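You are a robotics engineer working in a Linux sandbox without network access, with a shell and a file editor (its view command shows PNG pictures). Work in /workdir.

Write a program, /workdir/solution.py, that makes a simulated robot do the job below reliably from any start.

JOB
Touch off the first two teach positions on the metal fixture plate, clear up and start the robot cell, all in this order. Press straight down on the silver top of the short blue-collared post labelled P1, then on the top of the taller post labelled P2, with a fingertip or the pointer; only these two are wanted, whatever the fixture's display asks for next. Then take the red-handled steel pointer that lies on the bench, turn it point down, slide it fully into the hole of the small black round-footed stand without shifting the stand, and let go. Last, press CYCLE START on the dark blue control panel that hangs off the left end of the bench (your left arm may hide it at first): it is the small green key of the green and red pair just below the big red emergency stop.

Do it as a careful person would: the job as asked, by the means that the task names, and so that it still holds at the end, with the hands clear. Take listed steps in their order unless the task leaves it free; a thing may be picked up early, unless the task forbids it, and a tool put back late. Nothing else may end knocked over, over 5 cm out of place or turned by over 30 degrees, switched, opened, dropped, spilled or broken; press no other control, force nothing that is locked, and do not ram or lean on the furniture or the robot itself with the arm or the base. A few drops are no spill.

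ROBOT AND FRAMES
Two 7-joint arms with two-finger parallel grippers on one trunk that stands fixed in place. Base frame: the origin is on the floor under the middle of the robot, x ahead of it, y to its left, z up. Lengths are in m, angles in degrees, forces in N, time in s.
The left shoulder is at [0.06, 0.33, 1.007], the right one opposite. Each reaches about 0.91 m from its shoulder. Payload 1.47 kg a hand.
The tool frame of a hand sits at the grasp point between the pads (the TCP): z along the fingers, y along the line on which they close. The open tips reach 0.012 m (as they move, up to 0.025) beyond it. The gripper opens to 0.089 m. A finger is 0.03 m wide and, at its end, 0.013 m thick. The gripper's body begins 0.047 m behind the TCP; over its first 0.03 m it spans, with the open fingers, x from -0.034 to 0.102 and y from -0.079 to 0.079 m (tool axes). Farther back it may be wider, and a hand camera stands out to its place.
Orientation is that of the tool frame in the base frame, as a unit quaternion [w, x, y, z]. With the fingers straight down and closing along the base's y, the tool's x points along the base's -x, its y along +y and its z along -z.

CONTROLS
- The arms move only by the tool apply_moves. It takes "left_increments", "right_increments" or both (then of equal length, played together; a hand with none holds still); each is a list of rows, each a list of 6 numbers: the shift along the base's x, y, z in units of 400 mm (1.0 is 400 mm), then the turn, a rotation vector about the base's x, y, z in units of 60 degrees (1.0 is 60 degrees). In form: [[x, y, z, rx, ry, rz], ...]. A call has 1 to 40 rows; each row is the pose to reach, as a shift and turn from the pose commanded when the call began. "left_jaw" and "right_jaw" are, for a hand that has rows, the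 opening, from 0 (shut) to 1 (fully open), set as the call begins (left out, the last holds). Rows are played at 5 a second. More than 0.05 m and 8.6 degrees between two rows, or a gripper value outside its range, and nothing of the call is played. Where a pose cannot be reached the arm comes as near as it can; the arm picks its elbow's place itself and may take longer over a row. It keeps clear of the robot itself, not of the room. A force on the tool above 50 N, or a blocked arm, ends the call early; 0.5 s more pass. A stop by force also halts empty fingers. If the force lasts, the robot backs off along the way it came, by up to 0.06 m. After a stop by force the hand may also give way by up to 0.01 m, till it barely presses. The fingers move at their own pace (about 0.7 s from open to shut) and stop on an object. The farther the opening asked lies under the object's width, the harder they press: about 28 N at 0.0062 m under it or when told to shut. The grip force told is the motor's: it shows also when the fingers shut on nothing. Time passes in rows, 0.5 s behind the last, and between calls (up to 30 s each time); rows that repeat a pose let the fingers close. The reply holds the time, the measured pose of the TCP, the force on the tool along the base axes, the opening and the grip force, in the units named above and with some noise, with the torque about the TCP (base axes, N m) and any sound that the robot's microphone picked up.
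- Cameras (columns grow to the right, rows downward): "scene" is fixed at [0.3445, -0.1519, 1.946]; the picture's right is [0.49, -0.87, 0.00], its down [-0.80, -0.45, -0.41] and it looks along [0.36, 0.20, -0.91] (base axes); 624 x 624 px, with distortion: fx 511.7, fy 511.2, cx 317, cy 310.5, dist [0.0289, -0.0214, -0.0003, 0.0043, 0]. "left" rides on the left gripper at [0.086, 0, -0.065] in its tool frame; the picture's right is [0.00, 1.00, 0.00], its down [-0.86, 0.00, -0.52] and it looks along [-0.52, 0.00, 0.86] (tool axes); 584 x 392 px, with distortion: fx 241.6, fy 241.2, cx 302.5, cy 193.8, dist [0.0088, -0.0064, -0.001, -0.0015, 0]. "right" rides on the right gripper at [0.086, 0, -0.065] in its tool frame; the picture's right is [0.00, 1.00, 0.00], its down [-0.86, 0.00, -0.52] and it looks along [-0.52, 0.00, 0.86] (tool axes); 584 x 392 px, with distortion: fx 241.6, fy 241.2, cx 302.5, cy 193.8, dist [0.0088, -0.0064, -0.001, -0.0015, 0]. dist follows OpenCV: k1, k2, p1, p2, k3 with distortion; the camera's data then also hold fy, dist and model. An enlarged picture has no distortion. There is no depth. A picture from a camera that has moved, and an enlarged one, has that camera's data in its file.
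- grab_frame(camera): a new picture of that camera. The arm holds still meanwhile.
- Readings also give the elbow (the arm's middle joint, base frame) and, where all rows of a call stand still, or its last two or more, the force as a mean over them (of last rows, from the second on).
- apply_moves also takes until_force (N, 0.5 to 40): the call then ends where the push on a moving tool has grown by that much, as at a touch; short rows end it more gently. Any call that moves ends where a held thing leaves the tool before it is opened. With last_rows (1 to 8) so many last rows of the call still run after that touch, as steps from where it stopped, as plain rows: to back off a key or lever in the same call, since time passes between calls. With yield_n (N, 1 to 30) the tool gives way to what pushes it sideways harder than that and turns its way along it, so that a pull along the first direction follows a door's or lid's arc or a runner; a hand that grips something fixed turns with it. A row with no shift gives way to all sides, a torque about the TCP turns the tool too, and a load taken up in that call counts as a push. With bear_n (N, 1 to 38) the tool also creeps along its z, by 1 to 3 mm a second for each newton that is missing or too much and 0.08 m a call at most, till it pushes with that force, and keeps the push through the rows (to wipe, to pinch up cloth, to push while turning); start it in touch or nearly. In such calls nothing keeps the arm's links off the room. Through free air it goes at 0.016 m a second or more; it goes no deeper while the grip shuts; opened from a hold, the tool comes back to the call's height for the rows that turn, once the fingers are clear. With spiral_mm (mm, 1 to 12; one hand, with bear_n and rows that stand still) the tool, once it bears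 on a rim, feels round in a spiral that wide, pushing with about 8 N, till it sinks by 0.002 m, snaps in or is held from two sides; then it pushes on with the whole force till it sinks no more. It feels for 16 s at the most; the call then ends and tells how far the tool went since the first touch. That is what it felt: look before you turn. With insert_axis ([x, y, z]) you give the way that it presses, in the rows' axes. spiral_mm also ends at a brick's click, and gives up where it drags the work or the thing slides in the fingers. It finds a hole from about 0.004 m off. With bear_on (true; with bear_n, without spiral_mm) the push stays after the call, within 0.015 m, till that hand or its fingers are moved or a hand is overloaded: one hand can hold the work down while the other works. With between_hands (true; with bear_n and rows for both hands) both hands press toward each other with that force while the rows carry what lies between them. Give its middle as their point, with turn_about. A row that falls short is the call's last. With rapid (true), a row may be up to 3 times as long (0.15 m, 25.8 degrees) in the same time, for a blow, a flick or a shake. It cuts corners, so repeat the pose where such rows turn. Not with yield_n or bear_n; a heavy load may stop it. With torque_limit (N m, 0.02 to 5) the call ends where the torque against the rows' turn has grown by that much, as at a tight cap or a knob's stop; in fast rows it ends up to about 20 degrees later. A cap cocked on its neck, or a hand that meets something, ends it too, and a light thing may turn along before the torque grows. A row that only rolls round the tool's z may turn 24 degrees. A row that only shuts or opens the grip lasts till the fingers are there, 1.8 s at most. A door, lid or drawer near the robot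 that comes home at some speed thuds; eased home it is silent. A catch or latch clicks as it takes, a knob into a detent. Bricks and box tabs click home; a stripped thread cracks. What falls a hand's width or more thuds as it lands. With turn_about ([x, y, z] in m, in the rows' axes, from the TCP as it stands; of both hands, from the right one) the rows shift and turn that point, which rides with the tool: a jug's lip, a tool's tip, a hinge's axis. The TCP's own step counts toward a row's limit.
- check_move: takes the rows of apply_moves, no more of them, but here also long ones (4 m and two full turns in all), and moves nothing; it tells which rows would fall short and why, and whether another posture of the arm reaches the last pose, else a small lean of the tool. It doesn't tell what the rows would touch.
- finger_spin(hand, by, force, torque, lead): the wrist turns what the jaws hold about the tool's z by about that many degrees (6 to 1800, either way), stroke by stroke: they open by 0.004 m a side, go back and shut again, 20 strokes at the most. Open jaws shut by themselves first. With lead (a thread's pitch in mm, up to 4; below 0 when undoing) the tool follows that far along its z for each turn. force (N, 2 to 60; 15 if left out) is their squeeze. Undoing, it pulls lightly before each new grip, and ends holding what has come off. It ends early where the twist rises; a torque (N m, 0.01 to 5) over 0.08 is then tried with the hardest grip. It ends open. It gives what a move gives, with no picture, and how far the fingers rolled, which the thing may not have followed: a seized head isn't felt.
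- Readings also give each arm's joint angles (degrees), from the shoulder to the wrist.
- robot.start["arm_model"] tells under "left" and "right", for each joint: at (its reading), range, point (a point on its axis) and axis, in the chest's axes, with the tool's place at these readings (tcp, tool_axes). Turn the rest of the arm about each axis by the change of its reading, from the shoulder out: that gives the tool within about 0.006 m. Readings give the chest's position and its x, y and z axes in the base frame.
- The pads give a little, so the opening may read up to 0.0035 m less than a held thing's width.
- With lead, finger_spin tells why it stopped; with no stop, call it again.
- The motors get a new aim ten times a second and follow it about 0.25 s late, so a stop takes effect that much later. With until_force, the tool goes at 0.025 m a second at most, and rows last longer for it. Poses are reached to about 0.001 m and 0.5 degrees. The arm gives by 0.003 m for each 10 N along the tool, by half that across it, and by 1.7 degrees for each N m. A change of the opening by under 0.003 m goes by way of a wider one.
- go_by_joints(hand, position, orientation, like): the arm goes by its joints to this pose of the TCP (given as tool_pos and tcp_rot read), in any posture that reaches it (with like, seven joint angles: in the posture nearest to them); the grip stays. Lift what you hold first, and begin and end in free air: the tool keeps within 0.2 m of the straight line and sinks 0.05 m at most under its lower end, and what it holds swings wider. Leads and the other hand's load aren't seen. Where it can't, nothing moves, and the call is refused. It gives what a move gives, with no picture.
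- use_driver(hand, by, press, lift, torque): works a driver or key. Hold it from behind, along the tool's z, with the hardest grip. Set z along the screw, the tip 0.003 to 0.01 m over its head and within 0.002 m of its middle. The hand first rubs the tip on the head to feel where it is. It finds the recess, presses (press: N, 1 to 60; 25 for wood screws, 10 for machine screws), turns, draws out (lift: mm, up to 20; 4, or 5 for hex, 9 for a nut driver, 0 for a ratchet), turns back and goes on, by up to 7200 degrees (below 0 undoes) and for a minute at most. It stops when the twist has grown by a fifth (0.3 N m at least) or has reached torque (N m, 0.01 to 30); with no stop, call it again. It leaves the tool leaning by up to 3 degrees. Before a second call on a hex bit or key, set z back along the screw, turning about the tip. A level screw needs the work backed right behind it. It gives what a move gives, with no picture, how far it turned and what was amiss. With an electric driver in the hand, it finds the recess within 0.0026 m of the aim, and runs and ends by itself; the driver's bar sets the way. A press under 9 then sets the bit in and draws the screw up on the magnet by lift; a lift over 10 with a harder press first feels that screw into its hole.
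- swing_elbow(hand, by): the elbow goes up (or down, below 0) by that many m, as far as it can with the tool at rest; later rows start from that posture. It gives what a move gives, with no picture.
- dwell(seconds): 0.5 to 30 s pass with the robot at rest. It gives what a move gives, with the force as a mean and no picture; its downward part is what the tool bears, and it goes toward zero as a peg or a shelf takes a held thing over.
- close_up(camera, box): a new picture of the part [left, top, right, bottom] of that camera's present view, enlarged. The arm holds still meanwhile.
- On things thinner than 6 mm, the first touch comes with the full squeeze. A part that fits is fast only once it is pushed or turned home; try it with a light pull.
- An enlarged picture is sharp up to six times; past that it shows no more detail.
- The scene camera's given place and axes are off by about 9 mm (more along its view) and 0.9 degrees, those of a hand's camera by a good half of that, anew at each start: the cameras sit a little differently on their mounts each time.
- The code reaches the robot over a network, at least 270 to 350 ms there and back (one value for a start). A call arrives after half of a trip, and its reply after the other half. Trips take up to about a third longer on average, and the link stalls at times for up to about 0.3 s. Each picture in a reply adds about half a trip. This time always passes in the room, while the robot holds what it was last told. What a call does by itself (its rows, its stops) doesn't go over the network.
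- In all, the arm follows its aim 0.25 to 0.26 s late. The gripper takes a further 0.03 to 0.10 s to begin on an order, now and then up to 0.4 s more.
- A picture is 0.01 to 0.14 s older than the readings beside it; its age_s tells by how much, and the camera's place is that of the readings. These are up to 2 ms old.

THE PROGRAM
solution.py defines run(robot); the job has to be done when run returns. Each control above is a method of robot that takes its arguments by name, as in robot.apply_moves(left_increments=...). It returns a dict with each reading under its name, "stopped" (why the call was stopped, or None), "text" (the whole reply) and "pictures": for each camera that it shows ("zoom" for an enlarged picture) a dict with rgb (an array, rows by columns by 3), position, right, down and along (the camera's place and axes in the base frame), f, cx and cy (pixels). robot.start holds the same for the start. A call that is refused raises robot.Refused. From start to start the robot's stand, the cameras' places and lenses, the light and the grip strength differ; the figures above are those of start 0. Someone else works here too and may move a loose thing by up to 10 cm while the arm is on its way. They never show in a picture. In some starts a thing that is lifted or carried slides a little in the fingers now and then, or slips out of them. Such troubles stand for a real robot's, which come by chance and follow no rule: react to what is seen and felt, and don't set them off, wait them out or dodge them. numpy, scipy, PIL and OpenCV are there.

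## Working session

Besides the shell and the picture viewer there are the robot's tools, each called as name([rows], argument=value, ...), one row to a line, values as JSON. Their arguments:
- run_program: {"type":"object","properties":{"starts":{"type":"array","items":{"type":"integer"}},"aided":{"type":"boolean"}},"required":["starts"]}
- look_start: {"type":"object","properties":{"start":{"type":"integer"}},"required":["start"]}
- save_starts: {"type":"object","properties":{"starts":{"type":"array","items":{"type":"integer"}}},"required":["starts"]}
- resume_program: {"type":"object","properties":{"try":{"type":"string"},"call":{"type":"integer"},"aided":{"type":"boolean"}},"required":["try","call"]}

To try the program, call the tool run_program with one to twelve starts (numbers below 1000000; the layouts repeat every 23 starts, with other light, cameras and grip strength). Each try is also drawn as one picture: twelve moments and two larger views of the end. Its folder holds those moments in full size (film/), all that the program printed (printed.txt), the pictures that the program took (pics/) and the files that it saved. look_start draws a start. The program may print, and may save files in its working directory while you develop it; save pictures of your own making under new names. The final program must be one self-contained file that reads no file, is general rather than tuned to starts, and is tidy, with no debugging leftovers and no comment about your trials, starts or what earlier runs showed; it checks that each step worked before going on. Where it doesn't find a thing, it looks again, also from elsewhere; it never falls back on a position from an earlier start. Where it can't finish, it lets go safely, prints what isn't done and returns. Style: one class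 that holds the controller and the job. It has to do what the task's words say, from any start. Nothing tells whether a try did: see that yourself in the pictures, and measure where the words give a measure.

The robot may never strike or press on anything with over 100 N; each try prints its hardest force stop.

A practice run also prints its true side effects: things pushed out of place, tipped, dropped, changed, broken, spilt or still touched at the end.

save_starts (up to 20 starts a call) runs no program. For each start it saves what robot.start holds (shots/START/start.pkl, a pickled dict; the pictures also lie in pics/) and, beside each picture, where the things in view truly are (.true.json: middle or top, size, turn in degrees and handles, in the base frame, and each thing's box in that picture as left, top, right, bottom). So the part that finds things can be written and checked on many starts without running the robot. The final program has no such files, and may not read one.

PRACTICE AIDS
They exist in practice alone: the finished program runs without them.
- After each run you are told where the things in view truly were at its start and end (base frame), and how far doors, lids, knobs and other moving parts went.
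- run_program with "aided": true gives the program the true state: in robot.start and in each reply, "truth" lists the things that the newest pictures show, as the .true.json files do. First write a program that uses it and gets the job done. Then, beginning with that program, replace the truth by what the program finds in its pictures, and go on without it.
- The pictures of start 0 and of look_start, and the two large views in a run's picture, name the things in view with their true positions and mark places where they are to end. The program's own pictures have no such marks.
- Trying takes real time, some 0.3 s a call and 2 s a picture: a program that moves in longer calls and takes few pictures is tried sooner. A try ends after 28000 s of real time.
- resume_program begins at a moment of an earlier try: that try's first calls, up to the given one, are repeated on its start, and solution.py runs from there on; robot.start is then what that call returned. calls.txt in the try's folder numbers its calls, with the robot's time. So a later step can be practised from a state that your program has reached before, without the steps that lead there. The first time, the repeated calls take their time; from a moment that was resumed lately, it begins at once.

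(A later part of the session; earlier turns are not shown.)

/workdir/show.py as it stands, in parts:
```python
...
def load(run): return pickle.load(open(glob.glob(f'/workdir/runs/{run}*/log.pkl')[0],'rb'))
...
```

View /workdir/v/a.png

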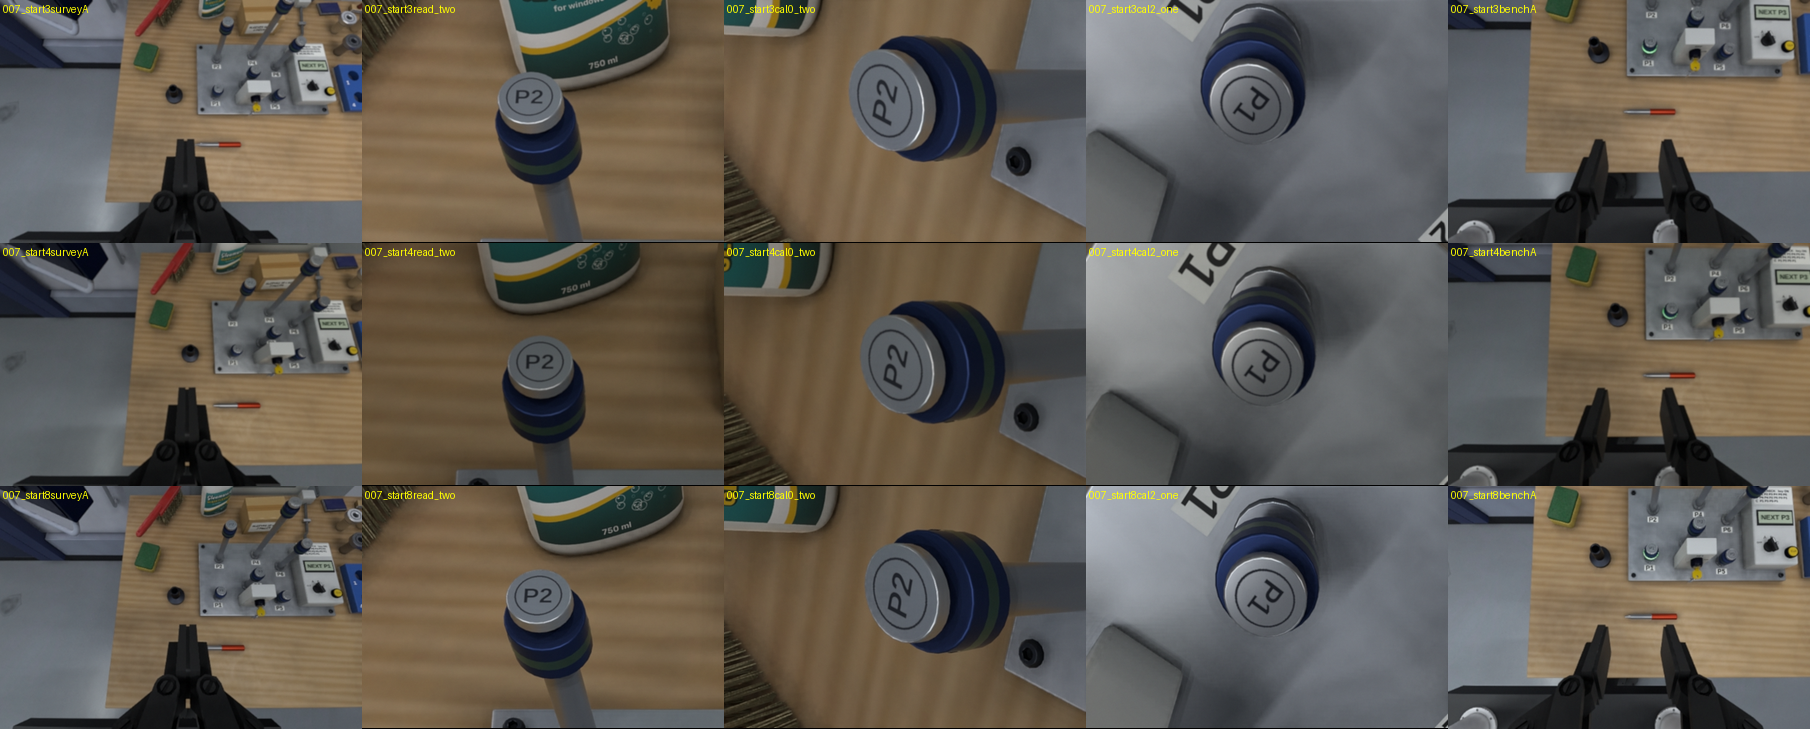

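```bash
cd /workdir; ls; ls runs; cat exhead.py; echo ------; cat solution.py | tail -n +$(($(wc -l < exhead.py)+1)); cat show.py mont.py kin.py; nproc
```

```text
exhead.py
exlib.py
k2.py
k3.py
kin.py
mont.py
pics
runs
shots
show.py
solution.py
start0
tbl.py
v
003_start0
004_start0
005_start1
006_start0
007_start2
007_start3
007_start4
007_start5
007_start6
007_start7
007_start8
007_start9
import numpy as np, cv2, pickle
from scipy.spatial.transform import Rotation as Rot
np.set_printoptions(precision=4,suppress=True,linewidth=200)
def unit(v):
    v=np.asarray(v,float); return v/np.linalg.norm(v)
def frame(z,x):
    z=unit(z); x=np.asarray(x,float); x=unit(x-z*(x@z)); return np.column_stack([x,np.cross(z,x),z])
def quat(R):
    q=Rot.from_matrix(R).as_quat(); return [float(q[3]),float(q[0]),float(q[1]),float(q[2])]
CAMP=np.array([0.086,0,-0.065]); CAMR=np.column_stack([[0,1,0],unit([-0.856,0,-0.517]),unit([-0.517,0,0.856])])
class X:
    def __init__(s,robot):
        s.r=robot; s.s=dict(robot.start); s.log=[]
    def up(s,r):
        s.s.update(r); return r
    def pose(s,h):
        q=s.s[h+'_tcp_rot']; return np.array(s.s[h+'_tool_pos']),Rot.from_quat([q[1],q[2],q[3],q[0]]).as_matrix()
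    def rep(s,h,tag=''):
        print(tag,h,'t',s.s['time'],s.s[h+'_tool_pos'],s.s[h+'_tcp_rot'],'q',s.s[h+'_joint angles'],'F',s.s[h+'_contact_force'],'w',s.s[h+'_gripper_width'],'stop',s.s['stopped'])
    def move(s,h,p,R=None,step=0.04,turn=7,jaw=None,hold=1,**kw):
        p0,R0=s.pose(h); R=R0 if R is None else R
        d=np.array(p)-p0; w=Rot.from_matrix(R@R0.T).as_rotvec(degrees=True)
        n=min(40-hold,max(1,int(np.ceil(max(np.linalg.norm(d)/step,np.linalg.norm(w)/turn)))))
        rows=[[float(v) for v in np.r_[d/0.4,w/60]*min(1,(i+1)/n)] for i in range(n+hold)]
        a={h+'_increments':rows}
        if jaw is not None: a[h+'_jaw']=jaw
        r=s.up(s.r.apply_moves(**a,**kw)); s.rep(h,'move'); return r
    def joints(s,h,p,R,like=None):
        a=dict(hand=h,position=[float(v) for v in p],orientation=quat(R))
        if like is not None: a['like']=[float(v) for v in like]
        r=s.up(s.r.go_by_joints(**a)); s.rep(h,'joints'); return r
    def keep(s,tag,pic,cam):
        s.log.append(dict(tag=tag,cam=cam,pic=pic,state={k:v for k,v in s.s.items() if k not in('pictures','arm_model')}))
        pickle.dump(s.log,open('log.pkl','wb')); return pic
    def grab(s,cam,tag=''):
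        r=s.up(s.r.grab_frame(camera=cam)); return s.keep(tag,r['pictures'][cam],cam)
    def zoom(s,cam,box,tag=''):
        r=s.up(s.r.close_up(camera=cam,box=[int(b) for b in box])); p=r['pictures']['zoom']; print('zoom',box,{k:(v if k!='rgb' else v.shape) for k,v in p.items()}); return s.keep(tag,p,cam)
    def campose(s,h):
        p,R=s.pose(h); return p+R@CAMP,R@CAMR
    def zoomat(s,h,P,half,tag=''):
        c,R=s.campose(h); v=R.T@(np.array(P)-c); u=241.6*v[:2]/v[2]+[302.5,193.8]
        u=np.clip(u,half,[584-half,392-half])
        return s.zoom(h,np.round([u[0]-half,u[1]-half,u[0]+half,u[1]+half]),tag)
def campose_to_tool(c,target,right):
    z=unit(np.array(target)-c); Rc=frame(z,right); R=Rc@CAMR.T; return np.array(c)-R@CAMP,R
UP=np.array([0,0,1.])
def tool(yaw,lean,leanaz=0):
    return Rot.from_rotvec(np.radians(lean)*np.array([np.sin(np.radians(leanaz)),-np.cos(np.radians(leanaz)),0])).as_matrix()@frame([0,0,-1],[np.cos(np.radians(yaw)),np.sin(np.radians(yaw)),0])
def rolled(az,roll,pitch=0):
    A=np.radians(az); z=np.array([np.cos(A)*np.cos(np.radians(pitch)),np.sin(A)*np.cos(np.radians(pitch)),np.sin(np.radians(pitch))]); return frame(z,[0,0,1])@Rot.from_euler('z',roll,degrees=True).as_matrix()
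class Y(X):
    def __init__(s,robot):
        super().__init__(robot); s.aim={h:s.pose(h) for h in('left','right')}; s.T={}; s.note(robot.start)
    def note(s,r):
        for t in r.get('truth',[]):
            k=t['name']+('_top' if 'top' in t else '')
            if k in s.T and 'centre' in t and k in('pointer stand',) and np.linalg.norm(np.array(t['centre'])-s.T[k]['centre'])>0.0005: print('MOVED',k,s.T[k]['centre'],t['centre'],s.s['time'])
            s.T[k]=t
    def up(s,r):
        s.s.update(r); s.note(r)
        for l in r['text'].split('\n'):
            if l.startswith(('heard','stopped')) or (':' not in l and l!='taken' and 'times;' not in l): print('  >>',l[:110])
        return r
    def keep(s,tag,pic,cam):
        s.log.append(dict(tag=tag,cam=cam,pic=pic,state={k:v for k,v in s.s.items() if k not in('pictures','arm_model')})); return pic
    def zoom(s,cam,box,tag=''):
        r=s.up(s.r.close_up(camera=cam,box=[int(b) for b in box])); return s.keep(tag,r['pictures']['zoom'],cam)
    def zoomat(s,h,P,half,tag=''):
        c,R=s.campose(h); v=R.T@(np.array(P)-c); u=241.6*v[:2]/v[2]+[302.5,193.8]; hh=np.array([half*1.49,half])
        u=np.clip(u,hh,[584,392]-hh)
        return s.zoom(h,np.round(np.r_[u-hh,u+hh]),tag)
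    def move(s,h,p,R=None,step=0.03,turn=6,jaw=None,hold=1,tag='',**kw):
        p0,R0=s.aim[h]; R=R0 if R is None else R; p=np.array(p,float)
        d=p-p0; w=Rot.from_matrix(R@R0.T).as_rotvec(degrees=True)
        n=min(40-hold,max(1,int(np.ceil(max(np.linalg.norm(d)/step,np.linalg.norm(w)/turn)))))
        rows=[[float(v) for v in np.r_[d/0.4,w/60]*min(1,(i+1)/n)] for i in range(n+hold)]
        a={h+'_increments':rows}
        if jaw is not None: a[h+'_jaw']=jaw
        r=s.up(s.r.apply_moves(**a,**kw)); m,M=s.pose(h)
        if r['stopped']:
            f=np.clip((m-p0)@d/max(d@d,1e-12),0,1); p=p0+f*d; R=Rot.from_rotvec(w*f,degrees=True).as_matrix()@R0
        s.aim[h]=(p,R)
        print('mv',tag,h,r['time'],m,'err',np.round((m-p)*1000,1),np.round(Rot.from_matrix(M@R.T).as_rotvec(degrees=True),2),'F',r[h+'_contact_force'],'w',r[h+'_gripper_width'],r[h+'_joint angles'])
        return r
    def joints(s,h,p,R,like=None):
        r=super().joints(h,p,R,like); s.aim[h]=(np.array(p,float),R); return r
    def ptr(s,tag):
        t=s.T['teach pointer']; print('  PTR',tag,s.s['time'],t['centre'],t['yaw'],t['tilt'],'rel',np.round(1000*s.pose('right')[1].T@(t['centre']-s.pose('right')[0]),1)); return np.array(t['centre'])
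def run(robot):
    x=Y(robot)
    try: job(x)
    finally: pickle.dump(x.log,open('log.pkl','wb'))
------
def job(x):
    x.ptr('start')
    x.move('left',[.42,.33,1.22],tool(-80,10),jaw=0,step=0.04,turn=8)
    x.move('left',[.48,.38,1.2],tool(0,30),step=0.04,turn=8)
    x.move('right',[.38,-.2,1.25],tool(90,20),jaw=0,step=0.04,turn=8)
    x.move('right',[.43,-.14,1.24],tool(0,45),step=0.04,turn=8,hold=2); x.grab('right','surveyA'); x.ptr('A')
    x.move('right',[.43,-.34,1.24],tool(0,45),hold=2); x.grab('right','surveyB')
    H=lambda n:np.array(x.T[n]['handles'][0])
    P1,P2=H('touch pad one'),H('touch pad two'); M=(P1+P2)/2; M[2]=P2[2]
    for n in('one','two','three','four','five','six'):
        if 'touch pad '+n in x.T: x.zoomat('right',H('touch pad '+n),33,'read_'+n)
    for k,(o,R) in enumerate([([-.11,-.01,.15],tool(-70,25)),([-.13,.03,.15],tool(60,40,20)),([-.06,.045,.15],tool(130,10,-30)),([-.11,0,.15],tool(90,25))]):
        x.move('right',M+o,R,step=0.04,turn=8,hold=2)
        x.zoomat('right',P1,33,f'cal{k}_one'); x.zoomat('right',P2,33,f'cal{k}_two')
    for P,R,n in((P1,tool(90,0),'one'),(P2,tool(90,22),'two')):
        c=P-R[:,2]*0.0244
        x.move('right',[*c[:2],x.aim['right'][0][2]-0.05],R)
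        x.move('right',c+0.012*UP,R,hold=2)
        x.move('right',c-0.014*UP,R,until_force=10,step=0.002,tag='press')
        x.move('right',c+0.03*UP,R)
        x.move('right',M+[-.11,0,.15],tool(90,25)); x.zoomat('right',P,33,'lit_'+n)
    x.move('right',[.40,-.2,1.18],tool(0,35),jaw=0.45,step=0.04,turn=8,hold=2); x.grab('right','benchA'); c=x.ptr('benchA')
    S=np.array(x.T['pointer stand_top']['top']); x.zoomat('right',S+0.03*UP,33,'standA'); x.zoomat('right',c,50,'ptrA')
    x.move('right',[.42,-.12,1.12],tool(60,25),step=0.04,turn=8,hold=2); x.grab('right','benchB'); c=x.ptr('benchB')
    S=np.array(x.T['pointer stand_top']['top']); x.zoomat('right',S+0.03*UP,40,'standB')
    a=np.radians(40); G=frame([0,np.sin(a),-np.cos(a)],[0,0,1])
    for attempt in range(3):
        x.move('right',c+[0,-.03,.14],G,hold=2); x.grab('right','pre'); c=x.ptr('pre'); x.zoomat('right',c,85,'prez')
        yaw=np.radians(x.T['teach pointer']['yaw']+90); d=np.array([np.cos(yaw),np.sin(yaw),0]); G=frame(d*np.sin(a)-UP*np.cos(a),UP)
        g=c-d*0.035; g[2]=0.8785
        x.move('right',g+0.04*UP,G,step=0.02,hold=2); x.grab('right','pre2'); c2=x.ptr('pre2')
        if np.linalg.norm(c2-c)>0.004: c=c2; continue
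        x.move('right',g+0.008*UP,G,step=0.01,hold=2)
        x.move('right',g-0.006*UP,G,until_force=3,step=0.002,tag='touch')
        p=x.aim['right'][0]+0.0025*UP
        x.move('right',p,G)
        x.move('right',p,G,jaw=0,hold=5); x.grab('right','held'); c=x.ptr('held')
        if x.s['right_gripper_width']>0.012: break
        x.move('right',p+0.1*UP,G,jaw=0.45)
    x.move('right',p+0.05*UP,G,step=0.015); x.grab('right','lift'); x.ptr('lift')
    S=np.array(x.T['pointer stand_top']['top'])
    A=np.radians(-30); R=frame([np.cos(a)*np.cos(A),np.cos(a)*np.sin(A),-np.sin(a)],[0,0,-1]); f=np.array([np.cos(A),np.sin(A),0])
    x.move('right',[p[0],p[1]+0.05,1.0],R,turn=4); x.grab('right','turned'); c=x.ptr('turned')
    def insert():
        c=x.ptr('')
        if x.s['right_gripper_width']<0.012: print('LOST'); return
        off=c-x.pose('right')[0]-0.0725*UP
        mouth=np.array(x.T['pointer stand_top']['top'])+0.056*UP
        x.move('right',mouth-0.06*f+0.005*UP-off,R,step=0.02,hold=2); x.grab('right','near'); c=x.ptr('near')
        mouth=np.array(x.T['pointer stand_top']['top'])+0.056*UP
        x.zoom('right',[180,0,420,160],'near0'); x.zoom('right',[180,120,420,280],'near1'); x.zoom('right',[180,232,420,392],'near2')
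        off=c-x.pose('right')[0]-0.0725*UP
        x.move('right',mouth-0.06*f+0.012*UP-off,R,step=0.02)
        x.move('right',mouth+0.012*UP-off,R,step=0.02,hold=2); x.grab('right','hover'); c=x.ptr('hover'); x.zoom('right',[205,0,385,120],'hoverz')
        if x.s['right_gripper_width']<0.012: print('LOST'); return
        e=mouth-c; e[2]=0; p=x.aim['right'][0]+e
        x.move('right',p-0.014*UP,R,step=0.003,hold=2); x.zoom('right',[205,0,385,120],'mouthz')
        x.move('right',p-0.056*UP,R,step=0.002); x.grab('right','in'); x.ptr('in')
        x.move('right',p-0.08*UP,R,step=0.002,until_force=4,tag='seat'); x.grab('right','seated'); x.ptr('seated')
        p=x.aim['right'][0]
        x.move('right',p,R,jaw=0.5,hold=4)
        x.move('right',p-0.06*f+0.02*UP,R); x.grab('right','after'); x.ptr('after')
        x.move('right',p-0.1*f+0.06*UP,R,hold=2); x.grab('right','after2'); x.zoomat('right',mouth+0.015*UP,100,'after2z'); print('STAND',x.T.get('pointer stand'))
    insert()
    x.grab('scene','sc'); x.ptr('end')
    x.move('right',[.45,-.25,1.15],R)
    x.move('left',[.55,.33,1.15],rolled(0,0),step=0.04,turn=8)
    x.move('left',[.55,.42,1.15],rolled(-15,0),hold=2)
    x.grab('left','lookA'); x.move('left',[.55,.28,1.15],rolled(-5,0),hold=2); x.grab('left','lookB')
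    K=H('cycle start key'); n=unit(x.T['cycle start key']['axis']); sd=np.cross(UP,n)
    x.zoomat('left',K+0.035*UP,50,'lookz')
    for k,(o,R) in enumerate([(-.16*n+.06*sd-.03*UP,rolled(-36,40)),(-.16*n-.05*sd-.03*UP,rolled(-10,-40)),(-.09*n-0.02*UP,rolled(-26,0))]):
        x.move('left',K+o,R,step=0.04,turn=8,hold=2); x.zoomat('left',K-0.014*sd,45,f'key{k}')
    c=K-0.0244*n
    x.move('left',c-0.015*n,R,hold=2)
    x.move('left',c+0.012*n,R,step=0.002,until_force=10,tag='key')
    x.move('left',c-0.02*n,R)
    x.move('left',K-.25*n,R)
import pickle,sys,glob
from mont import mont
from PIL import Image
def load(run): return pickle.load(open(glob.glob(f'/workdir/runs/{run}*/log.pkl')[0],'rb'))
if __name__=='__main__':
    k=[(r,l) for r in sys.argv[1].split(',') for l in load(r) if l['tag'] in sys.argv[2].split(',')]
    mont([Image.fromarray(l['pic']['rgb']) for r,l in k],'v/a.png',int(sys.argv[3]),float(sys.argv[4]),[r+l['tag'] for r,l in k])
import sys
from PIL import Image, ImageDraw
def mont(files,out,cols,scale=1.0,labels=None):
    ims=[Image.open(f).convert('RGB') if isinstance(f,str) else f for f in files]
    ims=[i.resize((int(i.width*scale),int(i.height*scale)),Image.LANCZOS) for i in ims]
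    w=max(i.width for i in ims);h=max(i.height for i in ims)
    M=Image.new('RGB',(w*cols,h*((len(ims)+cols-1)//cols)))
    for k,i in enumerate(ims):
        M.paste(i,(k%cols*w,k//cols*h))
        lab=labels[k] if labels else (files[k][-40:] if isinstance(files[k],str) else str(k))
        ImageDraw.Draw(M).text((k%cols*w+3,k//cols*h+3),str(lab),fill=(255,255,0))
    M.save(out)
if __name__=='__main__':
    mont(sys.argv[4:],sys.argv[1],int(sys.argv[2]),float(sys.argv[3]))
import numpy as np, pickle
from scipy.spatial.transform import Rotation as Rot
from scipy.optimize import least_squares
def unit(v):
    v=np.asarray(v,float); return v/np.linalg.norm(v)
def frame(z,x):
    z=unit(z); x=np.asarray(x,float); x=unit(x-z*(x@z)); return np.column_stack([x,np.cross(z,x),z])
class Kin:
    def __init__(s,start,hand):
        m=start['arm_model'][hand]
        s.at=np.array(m['at']); s.rng=np.array(m['range']); s.pt=np.array(m['point'])+start['chest position']; s.ax=np.array([unit(a) for a in m['axis']])
        s.tcp=np.array(m['tcp'])+start['chest position']; s.R=Rot.from_matrix(np.array(m['tool_axes']).T).as_matrix()
    def fk(s,q):
        R=np.eye(3);t=np.zeros(3);P=[];A=[]
        Rs=Rot.from_rotvec(s.ax*np.radians(q-s.at)[:,None]).as_matrix()
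        for i in range(7):
            P.append(R@s.pt[i]+t);A.append(R@s.ax[i])
            t=t+R@(s.pt[i]-Rs[i]@s.pt[i]);R=R@Rs[i]
        return R@s.tcp+t,R@s.R,np.array(P),np.array(A)
    def ik(s,p,R,q0,it=100):
        q=np.array(q0,float)
        for _ in range(it):
            a,B,P,A=s.fk(q)
            e=np.r_[p-a,0.3*Rot.from_matrix(R@B.T).as_rotvec()]
            if np.linalg.norm(e)<1e-4: break
            J=np.vstack([np.cross(A,a-P).T,0.3*A.T])
            dq=J.T@np.linalg.solve(J@J.T+1e-4*np.eye(6),e)
            dq*=min(1,0.2/np.abs(dq).max())
            q=np.clip(q+np.degrees(dq),s.rng[:,0]+2,s.rng[:,1]-2)
        return q,np.linalg.norm(e)
if __name__=='__main__':
    np.set_printoptions(precision=3,suppress=True,linewidth=200)
    st=pickle.load(open('shots/0/start.pkl','rb'))
    L,Rr=Kin(st,'left'),Kin(st,'right')
    print(Rr.fk(Rr.at)[2])
    for name,K,p,R in [('P1',Rr,[.645,-.24,.945],frame([0,0,-1],[-1,0,0])),('P2',Rr,[.785,-.25,1.045],frame([0,0,-1],[-1,0,0])),('P2up',Rr,[.785,-.25,1.1],frame([0,0,-1],[-1,0,0])),
        ('P2t',Rr,[.785,-.25,1.1],frame([0.2,0,-1],[-1,0,0])),
        ('key',L,[.86,.284,1.118],frame([.9,-.44,0],[0,0,-1])),('key',L,[.86,.284,1.118],frame([.9,-.44,0],[0,0,1])),('key',L,[.86,.284,1.118],frame([1,0,0],[0,0,-1]))]:
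        q,e=K.ik(np.array(p),R,K.at,300); print(name,q,e,K.fk(q)[2][[3,5]].ravel())
    import glob
    for s in range(40):
        st=pickle.load(open(f'shots/{s}/start.pkl','rb')); print(s,st['left_joint angles'],st['right_joint angles'])
2
```

```bash
cd /workdir; python3 show.py 007_start3,007_start4 surveyA,surveyB,benchA,benchB,pre,pre2 3 1.0; python3 - <<'E'
from show import load
L=load('007_start3')
for l in L:
    if l['tag'] in('surveyA',):
        for t in l['state']['truth']: print(t)
E
```

```text
{'name': 'touch pad one', 'centre': [0.645, -0.24, 0.921], 'handles': [[0.645, -0.24, 0.925]], 'moves': 'slides', 'axis': [0.0, 0.0, -1.0], 'now': -0.0, 'shut_open': [0.0, 0.005]}
{'name': 'touch pad two', 'centre': [0.785, -0.25, 1.021], 'handles': [[0.785, -0.25, 1.025]], 'moves': 'slides', 'axis': [0.0, 0.0, -1.0], 'now': -0.0, 'shut_open': [0.0, 0.005]}
{'name': 'teach pointer', 'centre': [0.48, -0.243, 0.859], 'size': [0.018, 0.018, 0.145], 'yaw': 0.0, 'tilt': 90, 'foot_top_z': [0.85, 0.868]}
{'name': 'pointer stand', 'top': [0.65, -0.1, 0.854], 'size': [0.019, 0.019], 'yaw': -90.0}
{'name': 'cycle start key', 'centre': [0.88, 0.274, 1.118], 'handles': [[0.878, 0.275, 1.118]], 'moves': 'slides', 'axis': [0.9, -0.44, 0.0], 'now': -0.0, 'shut_open': [0.0, 0.002]}
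{'name': 'control emergency stop', 'centre': [0.845, 0.27, 1.192], 'handles': [[0.84, 0.273, 1.192]], 'moves': 'slides', 'axis': [0.9, -0.44, 0.0], 'now': 0.0, 'shut_open': [0.0, 0.006]}
{'name': 'fixture key', 'centre': [0.587, -0.34, 0.941], 'size': [0.004, 0.021, 0.043], 'yaw': -3.0, 'tilt': 90, 'foot_top_z': [0.939, 0.943]}
{'name': 'fixture key switch', 'centre': [0.601, -0.34, 0.941], 'moves': 'turns', 'axis': [1.0, 0.0, 0.0], 'pivot': [0.611, -0.34, 0.941], 'now': 90.0, 'shut_open': [0.0, 90.0]}
{'name': 'plain spare fixture key', 'centre': [0.571, -0.339, 0.909], 'moves': 'turns', 'axis': [0.0, -1.0, -0.02], 'pivot': [0.571, -0.34, 0.919], 'now': 0.0, 'shut_open': [0.0, 80.0]}
{'name': 'cycle stop key', 'centre': [0.868, 0.249, 1.118], 'handles': [[0.866, 0.249, 1.118]], 'moves': 'slides', 'axis': [0.9, -0.44, 0.0], 'now': -0.0, 'shut_open': [0.0, 0.002]}
{'name': 'del key', 'centre': [0.873, 0.26, 1.297], 'handles': [[0.872, 0.261, 1.297]], 'moves': 'slides', 'axis': [0.9, -0.44, 0.0], 'now': -0.0, 'shut_open': [0.0, 0.002]}
{'name': 'setup key', 'centre': [0.899, 0.365, 1.1], 'size': [0.004, 0.021, 0.043], 'yaw': -116.0, 'tilt': 90, 'foot_top_z': [1.09, 1.111]}
{'name': 'black spare setup key', 'centre': [0.884, 0.372, 1.07], 'moves': 'turns', 'axis': [-0.44, -0.9, 0.0], 'pivot': [0.884, 0.372, 1.079], 'now': -0.0, 'shut_open': [0.0, 80.0]}
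{'name': 'touch pad three', 'centre': [0.685, -0.34, 0.961], 'handles': [[0.685, -0.34, 0.965]], 'moves': 'slides', 'axis': [0.0, 0.0, -1.0], 'now': -0.0, 'shut_open': [0.0, 0.005]}
{'name': '= key', 'centre': [0.873, 0.26, 1.324], 'handles': [[0.872, 0.261, 1.324]], 'moves': 'slides', 'axis': [0.9, -0.44, 0.0], 'now': -0.0, 'shut_open': [0.0, 0.002]}
{'name': 'lamp test key', 'centre': [0.905, 0.325, 1.24], 'handles': [[0.903, 0.326, 1.24]], 'moves': 'slides', 'axis': [0.9, -0.44, 0.0], 'now': -0.0, 'shut_open': [0.0, 0.002]}
```

View /workdir/v/a.png

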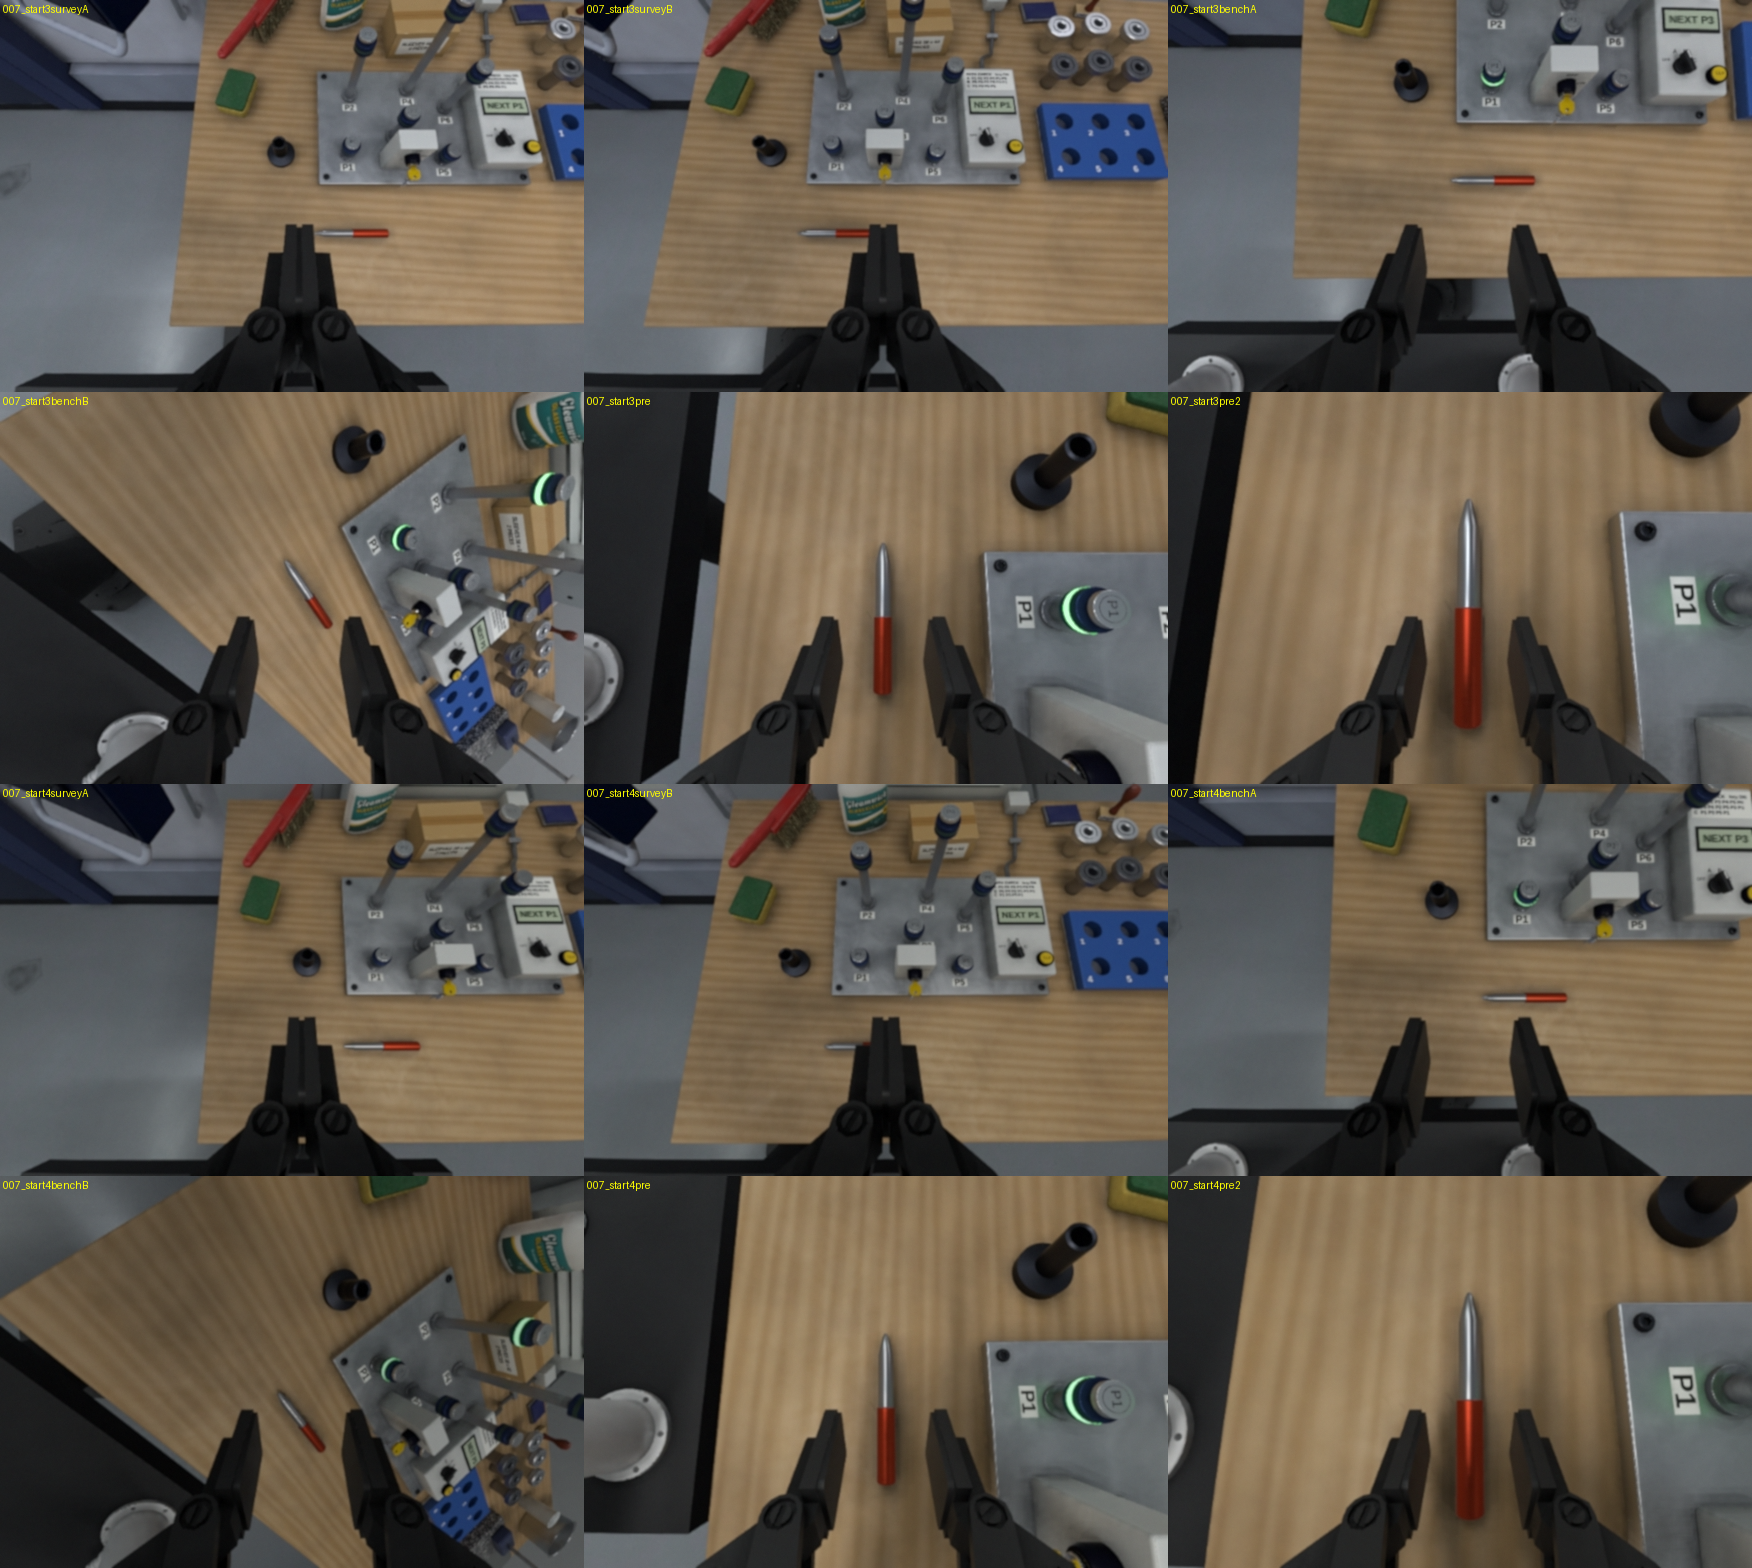

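```bash
cd /workdir; python3 show.py 007_start5 read_one,read_two,read_three,read_four,read_five,read_six,cal0_one,cal0_two,cal1_one,cal1_two,cal2_one,cal2_two,cal3_one,cal3_two,lit_one,lit_two,standA,standB,ptrA,prez 4 0.75; cp v/a.png v/b.png;  python3 show.py 007_start5 held,lift,turned,near,near0,near1,near2,hover,hoverz,mouthz,in,seated,after,after2,after2z,lookA,lookB,lookz,key0,key1,key2 4 0.75
```

```text
(no output)
```

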